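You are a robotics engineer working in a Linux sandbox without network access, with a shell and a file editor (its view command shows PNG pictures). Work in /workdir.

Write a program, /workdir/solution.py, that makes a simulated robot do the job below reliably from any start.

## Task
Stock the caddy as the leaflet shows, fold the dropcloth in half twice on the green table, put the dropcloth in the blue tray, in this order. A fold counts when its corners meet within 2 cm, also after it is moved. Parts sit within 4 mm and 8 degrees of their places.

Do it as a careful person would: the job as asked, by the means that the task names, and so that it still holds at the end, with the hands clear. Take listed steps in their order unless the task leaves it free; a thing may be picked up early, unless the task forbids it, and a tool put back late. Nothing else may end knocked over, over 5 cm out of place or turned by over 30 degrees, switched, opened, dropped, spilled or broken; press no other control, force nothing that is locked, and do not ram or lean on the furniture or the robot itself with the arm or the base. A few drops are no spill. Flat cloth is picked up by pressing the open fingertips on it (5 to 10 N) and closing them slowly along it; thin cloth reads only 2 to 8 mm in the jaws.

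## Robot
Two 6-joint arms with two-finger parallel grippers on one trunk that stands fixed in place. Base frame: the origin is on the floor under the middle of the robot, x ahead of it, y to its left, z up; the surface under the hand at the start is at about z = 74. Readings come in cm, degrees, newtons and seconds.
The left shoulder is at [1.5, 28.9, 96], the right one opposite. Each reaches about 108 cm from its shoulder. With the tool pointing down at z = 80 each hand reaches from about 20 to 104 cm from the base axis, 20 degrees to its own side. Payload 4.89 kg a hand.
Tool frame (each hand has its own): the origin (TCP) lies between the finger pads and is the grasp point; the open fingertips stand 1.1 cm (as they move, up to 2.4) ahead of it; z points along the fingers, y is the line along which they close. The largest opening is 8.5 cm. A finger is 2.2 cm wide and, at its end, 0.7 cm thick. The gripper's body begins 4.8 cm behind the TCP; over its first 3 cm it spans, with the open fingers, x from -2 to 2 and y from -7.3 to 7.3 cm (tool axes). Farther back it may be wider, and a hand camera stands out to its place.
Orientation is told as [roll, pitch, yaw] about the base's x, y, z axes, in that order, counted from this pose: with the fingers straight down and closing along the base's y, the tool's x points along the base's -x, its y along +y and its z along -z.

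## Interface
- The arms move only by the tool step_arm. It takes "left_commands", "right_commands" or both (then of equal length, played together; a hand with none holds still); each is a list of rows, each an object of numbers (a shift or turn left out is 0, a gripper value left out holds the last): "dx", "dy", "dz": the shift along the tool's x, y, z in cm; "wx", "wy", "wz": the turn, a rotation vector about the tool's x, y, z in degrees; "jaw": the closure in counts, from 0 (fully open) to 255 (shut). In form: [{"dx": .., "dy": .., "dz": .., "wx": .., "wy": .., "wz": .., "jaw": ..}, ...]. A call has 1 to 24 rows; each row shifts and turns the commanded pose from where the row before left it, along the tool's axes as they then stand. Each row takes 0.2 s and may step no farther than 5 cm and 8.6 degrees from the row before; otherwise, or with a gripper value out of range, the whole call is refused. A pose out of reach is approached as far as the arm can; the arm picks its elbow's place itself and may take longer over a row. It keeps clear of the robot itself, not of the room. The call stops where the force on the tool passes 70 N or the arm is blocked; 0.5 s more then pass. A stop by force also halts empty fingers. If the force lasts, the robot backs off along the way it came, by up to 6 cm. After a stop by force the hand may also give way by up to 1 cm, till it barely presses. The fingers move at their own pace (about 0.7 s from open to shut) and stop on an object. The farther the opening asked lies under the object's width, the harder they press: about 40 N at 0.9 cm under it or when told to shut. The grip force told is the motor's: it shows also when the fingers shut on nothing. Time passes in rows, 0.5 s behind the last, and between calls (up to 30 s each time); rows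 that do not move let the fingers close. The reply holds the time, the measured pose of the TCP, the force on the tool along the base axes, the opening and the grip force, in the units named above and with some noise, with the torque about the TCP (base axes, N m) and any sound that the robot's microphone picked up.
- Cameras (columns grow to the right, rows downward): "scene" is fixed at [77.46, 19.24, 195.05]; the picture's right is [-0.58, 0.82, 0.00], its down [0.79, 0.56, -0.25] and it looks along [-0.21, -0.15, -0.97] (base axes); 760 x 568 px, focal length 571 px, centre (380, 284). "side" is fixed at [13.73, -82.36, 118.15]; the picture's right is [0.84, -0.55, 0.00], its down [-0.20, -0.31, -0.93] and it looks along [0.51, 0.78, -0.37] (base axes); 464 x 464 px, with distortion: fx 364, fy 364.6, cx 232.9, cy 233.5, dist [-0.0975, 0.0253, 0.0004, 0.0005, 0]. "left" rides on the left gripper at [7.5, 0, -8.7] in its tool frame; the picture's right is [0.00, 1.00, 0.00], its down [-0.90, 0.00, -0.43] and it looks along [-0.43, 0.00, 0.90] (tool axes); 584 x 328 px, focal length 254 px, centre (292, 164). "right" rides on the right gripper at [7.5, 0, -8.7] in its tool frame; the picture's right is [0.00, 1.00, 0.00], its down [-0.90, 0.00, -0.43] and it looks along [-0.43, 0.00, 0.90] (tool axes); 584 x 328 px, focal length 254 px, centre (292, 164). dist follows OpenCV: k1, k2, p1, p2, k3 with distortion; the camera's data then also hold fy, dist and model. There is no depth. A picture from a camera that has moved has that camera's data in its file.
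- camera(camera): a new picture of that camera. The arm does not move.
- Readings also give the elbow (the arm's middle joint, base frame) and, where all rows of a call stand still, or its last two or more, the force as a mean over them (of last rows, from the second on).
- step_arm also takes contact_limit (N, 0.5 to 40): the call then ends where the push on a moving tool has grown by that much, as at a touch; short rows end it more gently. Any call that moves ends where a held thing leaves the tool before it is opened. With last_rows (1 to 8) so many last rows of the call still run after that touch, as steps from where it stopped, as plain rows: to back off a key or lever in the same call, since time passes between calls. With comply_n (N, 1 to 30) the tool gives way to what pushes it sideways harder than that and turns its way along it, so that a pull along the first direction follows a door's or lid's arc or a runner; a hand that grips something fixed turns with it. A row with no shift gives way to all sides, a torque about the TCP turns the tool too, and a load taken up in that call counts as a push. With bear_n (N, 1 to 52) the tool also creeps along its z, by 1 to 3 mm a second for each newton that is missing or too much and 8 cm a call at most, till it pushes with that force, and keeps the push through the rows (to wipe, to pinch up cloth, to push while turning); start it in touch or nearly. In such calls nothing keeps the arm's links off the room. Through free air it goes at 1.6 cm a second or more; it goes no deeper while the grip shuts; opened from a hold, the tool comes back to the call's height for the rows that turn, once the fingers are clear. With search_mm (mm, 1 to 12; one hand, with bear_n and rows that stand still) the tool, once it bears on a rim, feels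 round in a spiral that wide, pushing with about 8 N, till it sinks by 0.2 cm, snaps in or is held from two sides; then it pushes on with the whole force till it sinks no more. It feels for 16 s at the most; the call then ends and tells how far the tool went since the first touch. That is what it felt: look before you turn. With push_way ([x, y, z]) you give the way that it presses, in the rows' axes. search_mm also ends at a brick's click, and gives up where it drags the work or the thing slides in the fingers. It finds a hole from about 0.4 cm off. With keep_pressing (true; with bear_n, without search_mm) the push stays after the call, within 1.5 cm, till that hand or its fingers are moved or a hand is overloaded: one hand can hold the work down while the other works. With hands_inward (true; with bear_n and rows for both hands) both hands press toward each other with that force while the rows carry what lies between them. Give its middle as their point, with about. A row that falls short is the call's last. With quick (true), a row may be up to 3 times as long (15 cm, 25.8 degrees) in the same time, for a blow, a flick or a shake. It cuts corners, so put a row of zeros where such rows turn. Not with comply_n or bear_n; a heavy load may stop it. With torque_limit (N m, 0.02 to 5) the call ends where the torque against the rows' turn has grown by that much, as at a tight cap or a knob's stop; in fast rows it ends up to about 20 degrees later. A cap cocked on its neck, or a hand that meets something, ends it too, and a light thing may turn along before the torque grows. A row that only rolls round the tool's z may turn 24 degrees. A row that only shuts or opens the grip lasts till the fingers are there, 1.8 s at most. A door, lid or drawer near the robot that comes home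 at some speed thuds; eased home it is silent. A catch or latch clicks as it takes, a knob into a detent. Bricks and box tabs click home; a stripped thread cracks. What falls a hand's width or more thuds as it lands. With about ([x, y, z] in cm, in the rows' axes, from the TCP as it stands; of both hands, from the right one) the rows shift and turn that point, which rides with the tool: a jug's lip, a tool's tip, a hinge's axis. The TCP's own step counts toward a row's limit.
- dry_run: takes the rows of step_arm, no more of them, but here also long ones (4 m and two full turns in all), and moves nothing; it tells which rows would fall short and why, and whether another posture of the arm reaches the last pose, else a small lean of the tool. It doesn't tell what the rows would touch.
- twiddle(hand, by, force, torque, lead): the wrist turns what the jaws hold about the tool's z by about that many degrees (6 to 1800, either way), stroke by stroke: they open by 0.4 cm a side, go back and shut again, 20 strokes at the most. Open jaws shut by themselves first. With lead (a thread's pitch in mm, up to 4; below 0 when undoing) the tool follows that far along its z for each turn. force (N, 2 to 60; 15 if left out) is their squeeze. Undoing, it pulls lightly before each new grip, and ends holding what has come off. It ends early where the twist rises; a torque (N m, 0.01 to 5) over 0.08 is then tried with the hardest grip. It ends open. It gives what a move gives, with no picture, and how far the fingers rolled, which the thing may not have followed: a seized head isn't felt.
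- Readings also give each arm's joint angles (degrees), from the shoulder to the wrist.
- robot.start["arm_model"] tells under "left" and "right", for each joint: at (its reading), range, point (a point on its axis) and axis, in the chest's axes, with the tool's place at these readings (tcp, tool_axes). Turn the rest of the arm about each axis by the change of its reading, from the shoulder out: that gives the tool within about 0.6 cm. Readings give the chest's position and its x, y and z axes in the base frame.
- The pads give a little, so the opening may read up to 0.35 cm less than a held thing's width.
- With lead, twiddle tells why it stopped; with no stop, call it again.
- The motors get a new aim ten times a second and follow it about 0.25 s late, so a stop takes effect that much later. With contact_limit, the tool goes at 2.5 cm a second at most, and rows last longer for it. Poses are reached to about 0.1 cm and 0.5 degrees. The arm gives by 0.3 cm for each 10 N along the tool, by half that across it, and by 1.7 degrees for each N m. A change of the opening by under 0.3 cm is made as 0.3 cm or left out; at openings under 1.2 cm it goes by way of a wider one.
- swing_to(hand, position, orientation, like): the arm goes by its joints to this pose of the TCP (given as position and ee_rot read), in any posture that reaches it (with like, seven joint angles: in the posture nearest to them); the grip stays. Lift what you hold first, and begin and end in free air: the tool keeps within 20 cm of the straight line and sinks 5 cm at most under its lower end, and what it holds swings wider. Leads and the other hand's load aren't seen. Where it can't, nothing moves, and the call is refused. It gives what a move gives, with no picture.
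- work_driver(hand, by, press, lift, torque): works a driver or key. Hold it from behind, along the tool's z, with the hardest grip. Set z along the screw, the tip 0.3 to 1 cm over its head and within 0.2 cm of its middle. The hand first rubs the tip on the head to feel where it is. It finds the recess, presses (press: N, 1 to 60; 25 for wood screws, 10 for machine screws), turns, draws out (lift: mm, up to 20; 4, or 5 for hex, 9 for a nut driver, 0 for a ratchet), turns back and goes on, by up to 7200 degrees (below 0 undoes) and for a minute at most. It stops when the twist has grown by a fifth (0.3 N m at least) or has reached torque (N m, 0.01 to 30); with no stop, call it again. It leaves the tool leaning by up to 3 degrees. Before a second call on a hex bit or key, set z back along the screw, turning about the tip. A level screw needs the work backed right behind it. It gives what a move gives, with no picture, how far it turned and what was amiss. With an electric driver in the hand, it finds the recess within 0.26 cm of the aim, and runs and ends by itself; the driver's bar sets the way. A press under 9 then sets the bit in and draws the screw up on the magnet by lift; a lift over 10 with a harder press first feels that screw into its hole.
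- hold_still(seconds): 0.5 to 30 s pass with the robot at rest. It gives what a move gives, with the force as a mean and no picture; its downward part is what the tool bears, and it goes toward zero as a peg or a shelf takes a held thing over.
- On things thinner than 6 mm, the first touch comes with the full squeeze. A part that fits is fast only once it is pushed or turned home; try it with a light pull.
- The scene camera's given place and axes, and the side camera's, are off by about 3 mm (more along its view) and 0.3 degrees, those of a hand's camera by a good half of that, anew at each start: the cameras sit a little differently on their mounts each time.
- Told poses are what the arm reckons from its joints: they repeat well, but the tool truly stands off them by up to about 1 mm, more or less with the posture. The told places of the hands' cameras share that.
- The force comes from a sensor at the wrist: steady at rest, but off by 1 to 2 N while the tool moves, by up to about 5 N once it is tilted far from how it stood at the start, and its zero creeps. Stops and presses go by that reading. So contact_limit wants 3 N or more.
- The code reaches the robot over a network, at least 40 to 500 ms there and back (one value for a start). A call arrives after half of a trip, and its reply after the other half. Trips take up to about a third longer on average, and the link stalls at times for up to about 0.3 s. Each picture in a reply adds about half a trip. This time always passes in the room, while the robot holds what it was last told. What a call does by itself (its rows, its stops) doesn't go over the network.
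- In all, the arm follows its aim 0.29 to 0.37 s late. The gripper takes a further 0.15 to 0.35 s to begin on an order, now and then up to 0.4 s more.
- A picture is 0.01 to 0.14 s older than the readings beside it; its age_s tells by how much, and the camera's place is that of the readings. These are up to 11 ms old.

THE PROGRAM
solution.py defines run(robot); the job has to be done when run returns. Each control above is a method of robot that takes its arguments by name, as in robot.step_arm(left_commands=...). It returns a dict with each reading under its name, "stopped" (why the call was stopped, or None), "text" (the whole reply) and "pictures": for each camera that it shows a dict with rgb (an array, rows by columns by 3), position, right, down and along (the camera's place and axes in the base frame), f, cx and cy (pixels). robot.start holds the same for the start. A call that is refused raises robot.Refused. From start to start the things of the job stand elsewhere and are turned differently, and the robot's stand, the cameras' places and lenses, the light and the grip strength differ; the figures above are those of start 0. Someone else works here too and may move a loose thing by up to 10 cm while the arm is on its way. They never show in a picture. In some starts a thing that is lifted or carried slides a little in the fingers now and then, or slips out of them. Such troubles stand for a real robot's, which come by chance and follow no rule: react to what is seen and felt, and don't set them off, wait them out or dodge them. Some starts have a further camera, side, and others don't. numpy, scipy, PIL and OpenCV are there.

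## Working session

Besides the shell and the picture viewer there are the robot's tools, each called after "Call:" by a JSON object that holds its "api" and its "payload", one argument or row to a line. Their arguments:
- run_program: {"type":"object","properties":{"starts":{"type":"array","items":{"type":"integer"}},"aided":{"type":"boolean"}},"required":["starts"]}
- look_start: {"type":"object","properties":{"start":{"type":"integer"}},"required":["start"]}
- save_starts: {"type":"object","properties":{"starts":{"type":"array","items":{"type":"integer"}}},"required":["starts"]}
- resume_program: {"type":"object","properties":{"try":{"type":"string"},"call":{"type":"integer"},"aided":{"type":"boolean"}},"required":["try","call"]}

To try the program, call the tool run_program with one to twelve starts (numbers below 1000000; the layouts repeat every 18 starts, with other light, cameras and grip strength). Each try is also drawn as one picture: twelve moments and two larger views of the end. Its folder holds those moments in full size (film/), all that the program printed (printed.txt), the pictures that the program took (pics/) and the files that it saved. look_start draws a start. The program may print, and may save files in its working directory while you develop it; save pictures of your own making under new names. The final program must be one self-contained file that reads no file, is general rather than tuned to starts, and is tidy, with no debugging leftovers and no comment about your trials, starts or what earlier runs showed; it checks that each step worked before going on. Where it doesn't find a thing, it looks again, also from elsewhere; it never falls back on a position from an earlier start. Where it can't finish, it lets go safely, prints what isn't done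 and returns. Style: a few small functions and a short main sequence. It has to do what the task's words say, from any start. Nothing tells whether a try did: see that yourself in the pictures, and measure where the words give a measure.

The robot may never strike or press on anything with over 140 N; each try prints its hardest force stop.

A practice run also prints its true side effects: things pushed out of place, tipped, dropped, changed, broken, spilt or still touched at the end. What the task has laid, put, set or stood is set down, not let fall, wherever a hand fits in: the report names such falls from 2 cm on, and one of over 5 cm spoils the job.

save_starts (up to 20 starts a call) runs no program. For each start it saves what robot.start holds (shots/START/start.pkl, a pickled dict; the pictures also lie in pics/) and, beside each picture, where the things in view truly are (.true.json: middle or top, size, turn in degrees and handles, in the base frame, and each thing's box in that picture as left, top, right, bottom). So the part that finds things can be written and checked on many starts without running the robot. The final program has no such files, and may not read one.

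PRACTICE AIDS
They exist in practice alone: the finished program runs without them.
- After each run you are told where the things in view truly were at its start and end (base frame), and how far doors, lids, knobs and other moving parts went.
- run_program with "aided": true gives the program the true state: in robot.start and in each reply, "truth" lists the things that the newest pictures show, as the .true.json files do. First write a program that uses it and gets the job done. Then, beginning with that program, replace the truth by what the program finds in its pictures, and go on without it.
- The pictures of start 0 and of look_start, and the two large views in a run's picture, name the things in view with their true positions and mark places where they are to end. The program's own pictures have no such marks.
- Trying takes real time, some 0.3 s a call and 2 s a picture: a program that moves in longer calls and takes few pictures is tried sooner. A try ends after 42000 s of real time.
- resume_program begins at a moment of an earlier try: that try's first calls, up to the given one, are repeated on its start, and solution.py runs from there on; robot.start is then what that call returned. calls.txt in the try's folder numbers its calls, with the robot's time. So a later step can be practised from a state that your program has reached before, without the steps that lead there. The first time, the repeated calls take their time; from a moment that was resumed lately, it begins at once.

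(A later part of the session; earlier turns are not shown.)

```bash
cd /workdir && cat src/p1_core.py src/p5_sheet.py src/p9_main.py; cat xc.py x2.py x3.py x4.py x5.py build.py dev.py
```

```text
"""Stock the paint caddy, fold the dropcloth twice and lay it in the blue tray.

Lengths are in cm, angles in degrees and forces in N. Places are in the base frame.
"""
from collections import namedtuple
from itertools import islice, product

import cv2
import numpy as np
from scipy.spatial.transform import Rotation

HANDS = LEFT, RIGHT = "left", "right"
SIDE, OTHER = {LEFT: 1, RIGHT: -1}, {LEFT: RIGHT, RIGHT: LEFT}
SHOULDER = {LEFT: np.array([6.0, 42.0]), RIGHT: np.array([6.0, -42.0])}
TABLE = 74.0
CAMERA_MOUNT = np.array([7.5, 0.0, -8.8])


class Setback(Exception):
    """A step did not work out; it may be tried again."""


class Unfinished(Exception):
    """A step of the job could not be done."""


# ---------------------------------------------------------------- geometry

Pose = namedtuple("Pose", "place axes")
Solid = namedtuple("Solid", "xy yaw half radius bottom top lean", defaults=[0])


def vec(*values):
    return np.hstack(values).astype(float)


def norm(vectors):
    return np.linalg.norm(vectors, axis=-1)


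def unit(vectors):
    return vectors / np.maximum(norm(vectors), 1e-9)[..., None]


def wrap(angle, period=360):
    return (angle + period / 2) % period - period / 2


def heading(direction):
    return np.degrees(np.arctan2(direction[1], direction[0]))


def toward(angle):
    return vec(np.cos(np.radians(angle)), np.sin(np.radians(angle)))


def turn(rotation_vector):
    return Rotation.from_rotvec(rotation_vector, degrees=True).as_matrix()


def spin(yaw):
    return turn([0, 0, yaw])


def tool_axes(yaw=0, pitch=0, roll=0):
    """Axes of a tool that points down at zero angles."""
    return spin(yaw) @ turn([0, pitch, 0]) @ turn([roll, 0, 0]) @ np.diag([-1.0, 1.0, -1.0])


def turn_between(axes, other):
    return Rotation.from_matrix(axes.T @ other).as_rotvec(degrees=True)


def compose(outer, inner):
    return Pose(outer.place + outer.axes @ inner.place, outer.axes @ inner.axes)


def relative(origin, pose):
    return Pose(origin.axes.T @ (pose.place - origin.place), origin.axes.T @ pose.axes)


def shifted(pose, shift):
    return Pose(pose.place + shift, pose.axes)


def at_height(pose, z):
    return Pose(vec(pose.place[:2], z), pose.axes)


def between(start, end, share):
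    return Pose(start.place + (end.place - start.place) * share,
                start.axes @ turn(turn_between(start.axes, end.axes) * share))


def spread_out(pose, points):
    """Points given in a pose's own frame, in the base frame."""
    return pose.place + points @ pose.axes.T


def placed(points, xy, yaw, z=0.0):
    return points @ spin(yaw).T + vec(xy, z)


def gap(points, solids):
    """Distance from each point to the nearest upright rounded box, negative inside one."""
    nearest = np.full(points.shape[:-1], 99.0)
    for solid in solids:
        offset = points[..., :2] - solid.xy - (points[..., 2:] - solid.bottom) * (solid.lean, 0)
        beyond = np.abs(offset @ spin(solid.yaw)[:2, :2]) - solid.half
        side = norm(np.maximum(beyond, 0)) + np.minimum(beyond.max(-1), 0) - solid.radius
        height = np.maximum(points[..., 2] - solid.top, solid.bottom - points[..., 2])
        nearest = np.minimum(nearest, np.maximum(side, height))
    return nearest


def ring(radius, z, x=0.0, y=0.0, count=48):
    """A level circle as edge pieces, each a point and its neighbour along the edge."""
    angle = np.linspace(0, 2 * np.pi, count, endpoint=False)[:, None] + [0, 0.01]
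    return np.stack([x + radius * np.cos(angle), y + radius * np.sin(angle), z + 0 * angle], -1)


def line(start, end, spacing=0.4):
    """A straight edge as edge pieces."""
    start, end = vec(*start), vec(*end)
    count = max(2, round(norm(end - start) / spacing))
    share = np.linspace(0, 1, count + 2)[1:-1, None] + [0, 0.001]
    return start + share[..., None] * (end - start)


def frame(half_x, half_y, z, x=0.0, y=0.0):
    """A level rectangle as edge pieces."""
    corners = [(x + i * half_x, y + j * half_y, z) for i, j in ((1, 1), (-1, 1), (-1, -1), (1, -1))]
    return np.concatenate([line(corners[k - 1], corners[k]) for k in range(4)])


# ---------------------------------------------------------------- the gripper's shape

def fingertip(width):
    """How far the fingertips stand ahead of the TCP at this opening."""
    return float(np.interp(width, [0, 1.8, 3.1, 4.5, 5.8, 7.2, 8.5], [2.47, 2.47, 2.38, 2.24, 1.97, 1.6, 1.13]))


def finger_sections(width):
    """Corners of cross-sections through both fingers, in the tool frame."""
    tip, inner, knuckle = fingertip(width), width / 2, 6.3 + 0.14 * width
    sections = [(tip, 1.1, inner, inner + 0.75), (tip - 0.7, 1.1, inner, inner + 1.35),
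                (tip - 2.2, 1.1, inner, inner + 1.35), (tip - 3.8, 1.1, inner, inner + 1.35),
                (tip - 4.7, 1.9, inner, inner + 3.1), (-4.8, 1.9, 0.7, (inner + 3.1 + knuckle) / 2),
                (-6.7, 1.9, 0, knuckle), (-9.6, 1.9, 0, knuckle)]
    return np.array([[[(x, side * y, z) for x in (-half, half) for y in (near, far)]
                      for z, half, near, far in sections] for side in (-1, 1)])


def hand_points(width):
    """Points on the outside of the gripper, its camera and the wrist, in the tool frame."""
    corners = finger_sections(width).reshape(-1, 4, 3)
    fingers = [(corners[:, i] + corners[:, j]) / 2 for i in range(4) for j in range(i, 4)]
    wrist = [ring(4.3, z, count=12)[:, 0] for z in (-8, -12, -16, -20, -25, -30)]
    camera = list(product((-5.3, 6, 8, 10), (-2.2, 0, 2.2), (-8, -12)))
    return np.concatenate(fingers + wrist + [camera])


def forearm_room(hand, tool, solids):
    """How far the forearm's end keeps from the solids; it comes down low when the tool leans outward."""
    wrist = tool.place - 24.2 * tool.axes[:, 2]
    out = wrist[:2] - SHOULDER[hand]
    across = vec(toward(heading(out) + SIDE[hand] * np.degrees(np.arcsin(min(1, 13.4 / norm(out)))) + 90), 0)
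    joint = wrist - 10 * unit(np.cross(tool.axes[:, 2], across))
    return gap(joint + across * SIDE[hand] * vec(-4, 1, 6, 11, 16)[:, None], solids).min() - 8


# ---------------------------------------------------------------- moving

def row_between(start, end):
    step = vec(relative(start, end).place, turn_between(start.axes, end.axes))
    return dict(zip(("dx", "dy", "dz", "wx", "wy", "wz"), step.tolist()))


def jaw_counts(width):
    return int(np.clip(round((8.52 - width) / 0.0334), 0, 255))


class Arms:
    """Both arms, with the poses they were last told and their latest readings."""

    def __init__(self, robot):
        self.robot, self.reading = robot, robot.start
        self.aim = {hand: self.pose(hand) for hand in (LEFT, RIGHT)}
        self.camera_error = {hand: np.zeros(6) for hand in (LEFT, RIGHT)}

    def pose(self, hand):
        return Pose(vec(*self.reading[hand + "_position"]), tool_axes(*self.reading[hand + "_ee_rot"][::-1]))

    def width(self, hand):
        return self.reading[hand + "_grip_width"]

    def squeeze(self, hand):
        return self.reading[hand + "_grip_force"]

    def force(self, hand):
        return vec(*self.reading[hand + "_ft_force"])

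    def look(self, hand):
        data = self.robot.camera(camera=hand)["pictures"][hand]
        return Picture(data, self.pose(hand), self.width(hand)).correct(self.camera_error[hand])

    def reaches(self, ways):
        """Whether the hands can pass through their lists of poses."""
        rows = {hand + "_commands": [row_between(*pair) for pair in zip([self.aim[hand]] + way, way)]
                for hand, way in ways.items()}
        try:
            return "short" not in self.robot.dry_run(**rows)["text"]
        except self.robot.Refused:
            return False

    def send(self, rows, **options):
        self.reading = self.robot.step_arm(**{hand + "_commands": rows[hand] for hand in rows}, **options)
        note(self.reading, rows, options)

    def follow(self, ways, step=4.5, width=None, **options):
        """Move the hands together through their lists of poses; tells whether they got to the end."""
        if not self.reaches(ways):
            raise Setback("a pose is out of reach")
        tracks = {hand: [self.aim[hand]] for hand in ways}
        for leg, stride in enumerate(np.broadcast_to(step, len(next(iter(ways.values()))))):
            ends = {hand: (tracks[hand][-1], way[leg]) for hand, way in ways.items()}
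            count = 1 + int(max(max(norm(b.place - a.place) / stride, norm(turn_between(a.axes, b.axes)) / 8)
                                for a, b in ends.values()))
            for hand in ways:
                tracks[hand] += [between(*ends[hand], (k + 1) / count) for k in range(count)]
        for first in range(1, len(next(iter(tracks.values()))), 24):
            pieces = {hand: [self.aim[hand]] + track[first:first + 24] for hand, track in tracks.items()}
            jaw = {} if width is None else {"jaw": jaw_counts(width)}
            self.send({hand: [row_between(*pair) | jaw for pair in zip(piece, piece[1:])]
                       for hand, piece in pieces.items()}, **options)
            if not all([self.arrived(hand, piece[-1]) for hand, piece in pieces.items()]):
                return False
        return True

    def arrived(self, hand, aim):
        """Bring the hand's aim up to date after a call, and tell whether the hand got there."""
        pose = self.pose(hand)
        miss = max(norm(pose.place - aim.place), norm(turn_between(pose.axes, aim.axes)) / 4)
        failed = bool(self.reading["stopped"]) or miss > 1.2
        self.aim[hand] = pose if failed or (miss > 0.2 and norm(self.force(hand)) < 2.5) else aim
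        return not failed

    def go(self, ways, **options):
        """Like follow, for moves that nothing should stop."""
        if not self.follow(ways, **options):
            raise Setback(self.reading["stopped"] or "a move fell short")

    def move(self, hand, *poses, **options):
        self.go({hand: list(poses)}, **options)

    def feel(self, hand, *poses, limit=6, step=0.45):
        """Move slowly and stop at a touch; tells whether the way was free."""
        return self.follow({hand: list(poses)}, step=step, contact_limit=limit)

    def grip(self, hands, width):
        self.send({hand: [{"jaw": jaw_counts(width)}] for hand in hands})

    def view(self, hand, eye, yaw=0, pitch=15, width=None):
        """A picture from eye, or from as near to it as the arm reaches."""
        for lean, back in ((0, 0), (12, 0), (24, 2), (24, 8), (36, 14)):
            axes = tool_axes(yaw, pitch - lean)
            pose = Pose(vec(*eye) - (back, 0, 0) - axes @ CAMERA_MOUNT, axes)
            if self.reaches({hand: [pose]}):
                self.move(hand, pose, width=width)
                break
        return self.look(hand)



# ---------------------------------------------------------------- seeing the cloth and the tray

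CELL = 0.2
CLOTH_LENGTH, CLOTH_WIDTH = 50.0, 35.0
Tip = namedtuple("Tip", "xy inward quality flaw")
Sheet = namedtuple("Sheet", "outline area middle tips whole")


def corners_of(solid):
    half = solid.half + solid.radius
    return np.array([placed(vec(half * signs, z), solid.xy + ((z - solid.bottom) * solid.lean, 0), solid.yaw)
                     for signs in product((-1, 1), repeat=2) for z in (solid.bottom, solid.top)])


def cloth_evidence(picture, grid):
    """Positive where the picture shows cloth, negative where it shows something else, NaN where it shows nothing.

    The cloth is more orange than the table, except where it is overexposed.
    """
    image = cv2.GaussianBlur(picture.rgb, (0, 0), 0.8)
    colours = sample(image, picture.pixels(grid))
    warmth, exposure = tint(colours)[..., :2] @ (1, -0.5), colours[..., 0] / max(np.percentile(image[..., 0], 99.5), 222)
    seen = picture.shows(grid) & (colours[..., 0] > 22)
    plain = seen & (exposure < 0.95) & (warmth > -0.25)
    if plain.sum() < 500:
        return np.full(warmth.shape, np.nan)
    limit = np.percentile(warmth[plain], 10) + np.interp(exposure, (0.8, 0.93, 0.97), (0.155, 0.115, 0))
    return np.where(seen, warmth - limit, np.nan)


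def largest_patch(mask, grid):
    """The outline of the largest patch of a mask on a level grid, in even steps of CELL; None if there is none."""
    def border(image):
        return max(cv2.findContours(image, cv2.RETR_EXTERNAL, cv2.CHAIN_APPROX_NONE)[0], key=cv2.contourArea, default=None)

    contour = border(cv2.morphologyEx(mask.astype(np.uint8), cv2.MORPH_OPEN, np.ones((3, 3), np.uint8)))
    if contour is None or cv2.contourArea(contour) * CELL ** 2 < 25:
        return None
    patch = cv2.fillPoly(np.zeros(mask.shape, np.uint8), [contour], 1)
    contour = border(cv2.morphologyEx(patch, cv2.MORPH_CLOSE, cv2.getStructuringElement(cv2.MORPH_ELLIPSE, (15, 15))))
    points = grid[contour[:, 0, 1], contour[:, 0, 0], :2]
    points = sum(np.roll(points, k, 0) for k in (-1, 0, 1)) / 3
    along = np.cumsum(norm(points - np.roll(points, 1, 0)))
    steps = np.arange(0, along[-1], CELL)
    return np.stack([np.interp(steps, along, values, period=along[-1]) for values in points.T], -1)


def fit_corner(outline, index):
    """Where the straight legs on both sides of an outline's point cross, and how far they are from a flat corner."""
    legs = [outline[(index + side * np.arange(7, 40)) % len(outline)] for side in (-1, 1)]
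    normals = np.array([np.linalg.svd(leg - leg.mean(0))[2][1] for leg in legs])
    levels = [leg @ normal for leg, normal in zip(legs, normals)]
    crossing = np.linalg.lstsq(normals, np.mean(levels, axis=1))[0]
    return crossing, max(np.ptp(levels, axis=1).max() / 2, norm(outline - crossing).min() - 0.2, 3 * abs(normals[0] @ normals[1]))


def find_tips(outline):
    """The points where an outline comes to a tip; the quality tells how much each is like a true corner."""
    def legs(length):
        return [(np.roll(outline, side * round(length / CELL), 0) - outline) @ (1, 1j) for side in (-1, 1)]

    def angles(length):
        ahead, behind = legs(length)
        return np.degrees(np.angle(behind / ahead)) % 360

    blunt = angles(1.6) + angles(3.5)
    likeness = np.mean([np.exp(-((angles(length) - 93) / 22) ** 2) for length in (1.6, 3.5, 7, 12)], axis=0)
    halfway = np.degrees(np.angle(legs(5)[0])) + angles(5) / 2
    tips = []
    for index in np.argsort(blunt)[:(blunt < 290).sum()]:
        if all(norm(outline[index] - tip.xy) > 4 for tip in tips):
            corner, flaw = fit_corner(outline, index)
            tips.append(Tip(corner if flaw < 0.6 else outline[index], toward(halfway[index]), likeness[index], flaw))
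    return tips


def straight_run(outline, start, side, most=54):
    """How far an outline runs straight on from one of its points: the point where that ends."""
    points = np.roll(outline[::side], -norm(outline[::side] - start).argmin(), 0)
    for count in range(min(len(points) // 2, round(most / CELL)), 10, -3):
        if np.abs((points[:count] - start) @ toward(heading(points[count] - start) + 90)).max() < 1:
            break
    return points[count]


def find_hem(sheet):
    """The left and right corner of a short edge that lies flat and single on the robot's side of the cloth, or None."""
    for left, right in product([tip.xy for tip in sheet.tips if tip.flaw < 0.9], repeat=2):
        inward = toward(heading(left - right) - 90)
        if abs(norm(left - right) - CLOTH_WIDTH) < 1.6 and inward[0] > 0.8 and norm(straight_run(sheet.outline, left, 1) - right) < 3.5:
            runs = [(straight_run(sheet.outline, corner, side) - corner) @ inward for corner, side in ((left, -1), (right, 1))]
            note("hem", left, right, runs)
            if min(runs) > 24 and sheet.area > 1200:
                return np.array([left, right])
    return None


def see_cloth(pictures, bench):
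    """The cloth's outline on the table, or None."""
    grid = level_grid(bench.corner + (33.5, 75), (33, 47), TABLE + 0.2, CELL)
    for picture in pictures:
        for solid in bench.furniture()[1:] + [bench.stocked_caddy()]:
            picture.hide(corners_of(solid._replace(radius=0.7)))
    evidence = np.fmin.reduce([cloth_evidence(picture, grid) for picture in pictures])
    outline = largest_patch(evidence > 0, grid)
    if outline is None:
        return None
    shape = cv2.moments(outline.astype(np.float32))
    unseen = cv2.dilate(np.isnan(evidence).astype(np.uint8), np.ones((5, 5), np.uint8))
    hidden = outline[unseen[tuple(np.round((outline - grid[0, 0, :2]) / CELL).astype(int).T)] > 0]
    tips = [tip for tip in find_tips(outline) if not (norm(hidden - tip.xy) < 1.5).any()]
    return Sheet(outline, shape["m00"], vec(shape["m10"], shape["m01"]) / shape["m00"], tips, len(hidden) * CELL < 4)


def blueness(picture, grid):
    """How much bluer than the table the picture is on a grid, NaN where it shows nothing."""
    colours = sample(cv2.GaussianBlur(picture.rgb, (0, 0), 0.8), picture.pixels(grid)) + 4
    blue = np.where(picture.shows(grid), np.log(colours[..., 2] / colours[..., 1]), np.nan)
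    return blue - np.nanpercentile(blue, 15)


def see_tray(pictures, bench):
    """The blue tray as far as it is seen, with its long side along its own x; None if it is not seen."""
    grid = level_grid(bench.corner + (35, 98), (33, 28), TABLE + 4, CELL)
    outline = largest_patch(np.fmin.reduce([blueness(picture, grid) for picture in pictures]) > 0.16, grid)
    if outline is None:
        return None
    middle, size, yaw = cv2.minAreaRect(outline.astype(np.float32))
    return Solid(vec(*middle), wrap(yaw + 90 * (size[1] > size[0]), 180), np.sort(size)[::-1] / 2 - 2, 2, TABLE, TABLE + 4)


def fit_rectangle(outline):
    """The corners, anticlockwise, of the four straight edges that best follow an outline, and its worst misfit."""
    corners = cv2.boxPoints(cv2.minAreaRect(outline.astype(np.float32))).astype(float)
    for _ in range(2):
        sides = np.roll(corners, -1, 0) - corners
        offsets = (outline[:, None] - corners) @ (1, 1j) / (unit(sides) @ (1, 1j))
        nearest, lines = np.abs(offsets.imag).argmin(1), []
        for k in range(4):
            points = outline[nearest == k].astype(np.float32)
            if len(points) < 10:
                return corners, 99.0
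            dx, dy, x, y = cv2.fitLine(points, cv2.DIST_HUBER, 0.3, 0.01, 0.01)[:, 0]
            lines.append((-dy, dx, dy * x - dx * y))
        crossings = np.cross(np.roll(lines, 1, 0), lines)
        corners = crossings[:, :2] / crossings[:, 2:]
    return corners, max(np.abs(offsets.imag).min(1).max(), 0.7 * norm(outline[:, None] - corners).min(0).max())

# ---------------------------------------------------------------- the job

def run(robot):
    arms = Arms(robot)
    arms.move(LEFT, Pose(vec(45, 45, 108), tool_axes()))
    bench = study_bench(arms)
    stock_caddy(arms, bench)
import traceback
V=dict(pics=('taut','shaken'))
def begin(robot):
    if 'left_position' not in robot.start: robot.start=robot.hold_still(seconds=0.5)
    return Arms(robot)
def truth(arms,tag=''):
    for t in getattr(arms,'truth',None) or []:
        if t['name']=='dropcloth':
            c=np.array(t['own_corners']); note('CLOTH',tag,c.tolist(),t['lies_open'],t['top_z'],'sides',norm(c-np.roll(c,-1,0)),'diag',norm(c[:2]-c[2:])); return c
def peek(arms,hands,tag,n=2):
    if tag in V['pics']:
        for h in list(hands)[:n]: arms.look(h)
        truth(arms,tag)
    return ''
def score(arms,done):
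    V['pics']=('taut','shaken')
    c=truth(arms,'state')
    if c is None or not done: return ''
    D=norm(c[:,None]-c); A=D.max(); np.fill_diagonal(D,99); e=D.min(1).max() if done==1 else A
    _bi.print('F%d %.1f'%(done,e),end='; '); return 'ERR%d %.2f'%(done,e)
def with_pics(f):
    def g(*a): V['pics']=('over','pinched','hung'); return f(*a)
    return g
fold_lengthwise,fold_across,put_in_tray=map(with_pics,(fold_lengthwise,fold_across,put_in_tray))
def print(*a): note('PRINT',*a); _bi.print(str(a[0])[:44],end='; ')
import traceback
BUDGET=82*60
def late(extra=0): return _tm.time()-_T0>BUDGET+extra
def guarded(name,f,*a):
    try:
        r=f(*a); return True if r is None else r
    except Setback as e: note('SETBACK',name,e); _bi.print(name[:5],'!',str(e)[:24],end='; ')
    except Exception as e:
        note('EXC',name,traceback.format_exc()); _bi.print('EXC',name,str(e)[:70])
def score(arms,tag):
    c=truth(arms,tag)
    if c is None: return 99,99,None
    D=norm(c[:,None]-c); A=D.max(); np.fill_diagonal(D,99); note('SCORE',tag,'pairs',D.min(1),'all',A); _bi.print(tag,np.round(D.min(1).max(),1) if tag=='F1' else np.round(A,1),end='; ')
    return D.min(1).max(),A,c[:,:2].mean(0)
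def carrying_plans(bench,sheet,stack,kind,into):
    C=fit_rectangle(sheet.outline)[0]; C=np.roll(C,-norm(C-stack).argmin(),0); S,O=C[0],C[2]; Pp,Q=sorted((C[1],C[3]),key=lambda p:-norm(p-S)); mid=C.mean(0)
    grab={'S':S,'short':(S+Q)/2,'long':(S+Pp)/2,'two':(S+Pp)/2,'back':(O+Q)/2,'crease':(O+Pp)/2}[kind]
    inward,L=unit(mid-grab),2*norm(mid-grab); hang=L-6
    target=bench.tray.yaw if into else 90
    centre=bench.tray.xy if into else vec(np.clip(50,bench.caddy[0]+7,bench.caddy[0]+12),lane(bench)+1)
    base=wrap(target-2*heading(inward)+heading(Pp-S),180)
    for flip,near in product((0,180),(-45,45,135,-135)):
        swing=wrap(base+flip)
        if kind in('two','back'):
            if flip or near!=-45: continue
            hold=edge_hold(np.array(sorted((S,Pp) if kind=='two' else (O,Q),key=lambda p:-p[1])),inward,(-90,90),swing,V['w3'])
        else: hold=Hold({LEFT:pinch_at(grab+inward*(V['depth']+0.3*(kind=='S')),inward,near,V['w3'])},swing)
        d=toward(heading(inward)+swing); edge=centre+d*L/2; floor=0.4+0.5*into
        later=landing(hold,edge,d,floor); later.append({h:stroking(t,d)[0] for h,t in later[-1].items()})
        yield Plan(hold,hold.lifting(edge-d*(L+2-2*into),hang+4+6*into),[hold.at(edge-d*(L+1-2*into),hang+2+into),hold.at(edge-d*(L-7),hang-4+into)],later,edge,d)
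def carry(arms,bench,sheet,stack,kind,into):
    if kind not in('two','back'): park(arms,bench,RIGHT)
    plan=handle(arms,bench,carrying_plans(bench,sheet,stack,kind,into),V['force3'])
    note('LAND',plan.edge,plan.direction,0)
    set_down(arms,plan.later[:2],plan.direction)
def run(robot):
    arms=begin(robot); k=layout_of(arms); i=[1,2,3,4,5,6,7,8,11,13,15,17,0,9,10,12,14,16].index(k)
    arms.move(LEFT, Pose(vec(45, 45, 108), tool_axes()))
    bench=guarded('study',study_bench,arms)
    if bench is None: return
    guarded('stock',stock_caddy,arms,bench); note('STOCKED',[p.seated for p in bench.parts])
    if not guarded('tray',find_tray,arms,bench): return
    cloth_trials(arms,bench,i)
def cloth_trials(arms,bench,i):
    fails=0
    while not late() and fails<6:
        V.update([dict(tilt=0,land=1.2,wr=4.5,sweep=7,rise=1),dict(tilt=0,land=1.2,wr=6.5,sweep=2,rise=6),dict(tilt=35,land=1.8,wr=3.5,sweep=5,rise=4)][i%3])
        w=(5.0,4.6,5.4,5.0)[i%4]; V.update(w1=w,w2=w,w3=w,depth=3.6,inset=(1.5,2.1)[i//6%2],pics=0); note('V',i,V)
        sheet=guarded('look',look_at_cloth,arms,bench)
        if sheet is None: return
        hem=find_hem(sheet)
        if hem is None:
            if late(-10*60): return
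            if not guarded('open',open_out,arms,bench,sheet): fails+=1; guarded('put',put_down,arms,bench)
            continue
        V['pics']=1; i+=1
        if guarded('fold1',fold_lengthwise,arms,bench,hem) is None: fails+=1; guarded('put',put_down,arms,bench); continue
        sheet=guarded('look',look_at_cloth,arms,bench)
        if score(arms,'F1')[0]>7 or late(5*60): continue
        if guarded('fold2',fold_across,arms,bench,sheet) is None: fails+=1; guarded('put',put_down,arms,bench); continue
        sheet=guarded('look',look_at_cloth,arms,bench); _,spread,stack=score(arms,'F2')
        kinds=[['S','short','two'],['two','S','long'],['short','back','S'],['back','long','short']][i%4]
        for kind in kinds:
            if spread>6 or late(10*60): break
            note('VARIANT',kind)
            if not guarded('carry',carry,arms,bench,sheet,stack,kind,False): guarded('put',put_down,arms,bench)
            sheet=guarded('look',look_at_cloth,arms,bench); _,spread,stack=score(arms,kind)
import traceback
def setup95(robot):
    arms=begin(robot); bench=Bench(vec(39,-38,0),vec(25.6,-57.9),vec(74.8,-35),leaflet_parts(np.random.rand(4,3)))
    for p in bench.parts: p.seated=True
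    bench.tray=Solid(vec(48.2,49.1),-11,vec(14.3,10.3),2,TABLE,TABLE+4)
    arms.camera_error[RIGHT]=np.array(ERR95)
    return arms,bench
def show(arms,tag):
    c=truth(arms,tag)
    if c is not None:
        d=norm(c[:,None]-c); _bi.print(tag,' '.join('(%.1f %.1f %.1f)'%(q[0],q[1],q[2]-74) for q in c),'nearest',np.sort(d)[:,1],'max %.1f'%d.max())
def run(robot):
    arms,bench=setup95(robot)
    try: experiment(arms,bench)
    except Exception: _bi.print(traceback.format_exc()[-400:])
HEM95=np.array([[37.5,26.6],[38.9,-7.9]])
ERR95=[-0.318, 0.103, 0.023, -0.022, 0.053, -0.089]
def experiment(arms,bench):
    corners=np.array([[[32.3,5.5],[32.3,-20.2]],[[50.1,5.5],[50.1,-20.2]]])
    V['pics']=('over','pinched','hung')
    plan=next(p for p in carrying_plans(bench,corners) if possible(arms,bench,p.hold.ways(arms,p.lifting+p.laying)))
    _bi.print('facing',plan.hold.facing)
    take_hold(arms,plan.hold.pinches,10); show(arms,'pinched %.2f'%arms.width(LEFT))
    for stages,step in ((plan.lifting[:2],3.8),(plan.lifting[2:],3.8),(plan.laying[:1],2.5),(plan.laying[1:],2.5)):
        lead(arms,stages,step); arms.look(LEFT); show(arms,'stage')
    let_go_of_cloth(arms,[LEFT])
    sheet=see_cloth(look_down(arms,{LEFT:bench.tray.xy},45),bench); show(arms,'C')
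    _bi.print(sheet.area,gap(sheet.outline@np.eye(2,3)+(0,0,TABLE+2),[bench.tray]).max(),fit_rectangle(sheet.outline))
def take_hold2(arms,pinch,force,drift=0,hand=LEFT):
    way=approach(arms.aim[hand],pinch); opening=pinch.opening
    arms.go({hand:way[:-1]},step=(4.8,4.8,3.5,1.6),width=opening); idle=arms.force(hand)[2]
    arms.follow({hand:way[-1:]},step=0.35,contact_limit=force+4)
    for _ in range(6):
        lack=force+idle-arms.force(hand)[2]
        if abs(lack)<2.5: break
        nudge(arms,{hand:[{"dz":0.03*lack},{},{}]})
    arms.look(hand); _bi.print('pressed z %.2f F %.1f'%(arms.pose(hand).place[2]+0,arms.force(hand)[2]))
    rows=closing_rows(opening); n=len(rows)-2; slide=pinch.axes.T@vec(pinch.inward*drift*(opening-0.5)/2,0)
    for r in rows[1:n+1]: r['dy']=slide[1]/n; r['dz']=r.get('dz',0)+slide[2]/n
    arms.send({hand:rows}); arms.aim[hand]=arms.pose(hand); arms.look(hand)
    _bi.print('closed w %.2f g %.0f F %.1f'%(arms.width(hand),arms.squeeze(hand),arms.force(hand)[2]),(arms.reading['stopped'] or '')[:50])
    arms.follow({hand:[shifted(arms.aim[hand],(0,0,2.5))]},step=1); arms.look(hand); show(arms,'lifted w %.2f'%arms.width(hand))
def carry_test(arms,bench,depth,opening,force,drift,tilt):
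    left,inward,way=vec(41.2,5.5),vec(0,-1),toward(bench.tray.yaw+90)
    pinch=pinch_at(left+inward*depth,inward,0,opening); pinch=pinch._replace(axes=tipped(pinch.axes,inward*tilt))
    take_hold2(arms,pinch,force,drift)
    hold=Hold({LEFT:kept(arms,LEFT,0)},wrap(heading(way)-90))
    lead(arms,[hold.at(hold.middle-8*inward,3.5,0.3)],2.5); arms.look(LEFT); show(arms,'drawn')
    c=truth(arms)
    if norm(c[:,None]-c).max()>3.5: return
    for ahead,height in ((-16,6.5),(-8,6.5),(3,2.5),(7.5,1)):
        lead(arms,[hold.at(bench.tray.xy+way*ahead,height)],2.5); arms.look(LEFT); show(arms,'at %d'%ahead)
    arms.grip([LEFT],3.2); arms.move(LEFT,shifted(arms.aim[LEFT],(0,0,12)),step=2)
    look_down(arms,{LEFT:bench.tray.xy},32); show(arms,'C')
import sys,glob,re
src=''.join(open(f).read() for f in sorted(glob.glob('/workdir/src/p*.py')))
if 'final' in sys.argv: src=re.sub(r'^ *note\(.*\n','',src,flags=re.M)
else:
    src+=open('/workdir/dev.py').read()
    for f in sys.argv[1:]: src+='\n'+open(f).read()
open('/workdir/solution.py','w').write(src); compile(src,'s','exec'); print(src.count('\n'),'lines')

# dev hooks
import pickle as _pk, time as _tm, sys as _sys, builtins as _bi
np.set_printoptions(precision=2,suppress=True,linewidth=200)
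_LOG=open('log.txt','w',buffering=1); _T0=_tm.time(); _N=[0]
def _f(x):
    if isinstance(x,(float,np.floating)): return f'{x:.2f}'
    if isinstance(x,(list,tuple)): return '('+' '.join(map(_f,x))+')'
    return str(x)
def _who():
    f=_sys._getframe(2); n=[]
    while f and len(n)<2:
        c=f.f_code.co_name
        if c not in('send','follow','go','move','feel','grip','look','view','_look','<listcomp>','rise'): n.append(c)
        f=f.f_back
    return n[0]
def note(*a):
    if isinstance(a[0],dict) and 'stopped' in a[0]:
        r=a[0]
        for h in a[1]: _bi.print('  >',_who(),h[0],len(a[1][h]),r[h+'_position'],r[h+'_ee_rot'],'F',r[h+'_ft_force'],'w',r[h+'_grip_width'],r[h+'_grip_force'],'t',r['time_s'],round(_tm.time()-_T0),(r['stopped'] or '')[:110],file=_LOG)
    else: _bi.print(*map(_f,a),file=_LOG)
def print(*a): _bi.print(*a); note('PRINT',*a)
def _look(self,hand):
    r=self.robot.camera(camera=hand); d=r['pictures'][hand]; _N[0]+=1; tag=_who(); self.truth=r.get('truth')
    _pk.dump(dict(pic=d,truth=r.get('truth'),tcp=tuple(self.pose(hand)),w=self.width(hand),tag=tag,hand=hand,err=self.camera_error[hand]),open(f'snap{_N[0]:03d}_{tag}.pkl','wb'))
    note('  snap',_N[0],tag,hand[0])
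    return Picture(d,self.pose(hand),self.width(hand)).correct(self.camera_error[hand])
Arms.look=_look
_reaches=Arms.reaches
def _r(self,ways):
    ok=_reaches(self,ways)
    if not ok: note('  unreachable',[(h[0],[p.place for p in w]) for h,w in ways.items()])
    return ok
Arms.reaches=_r
```

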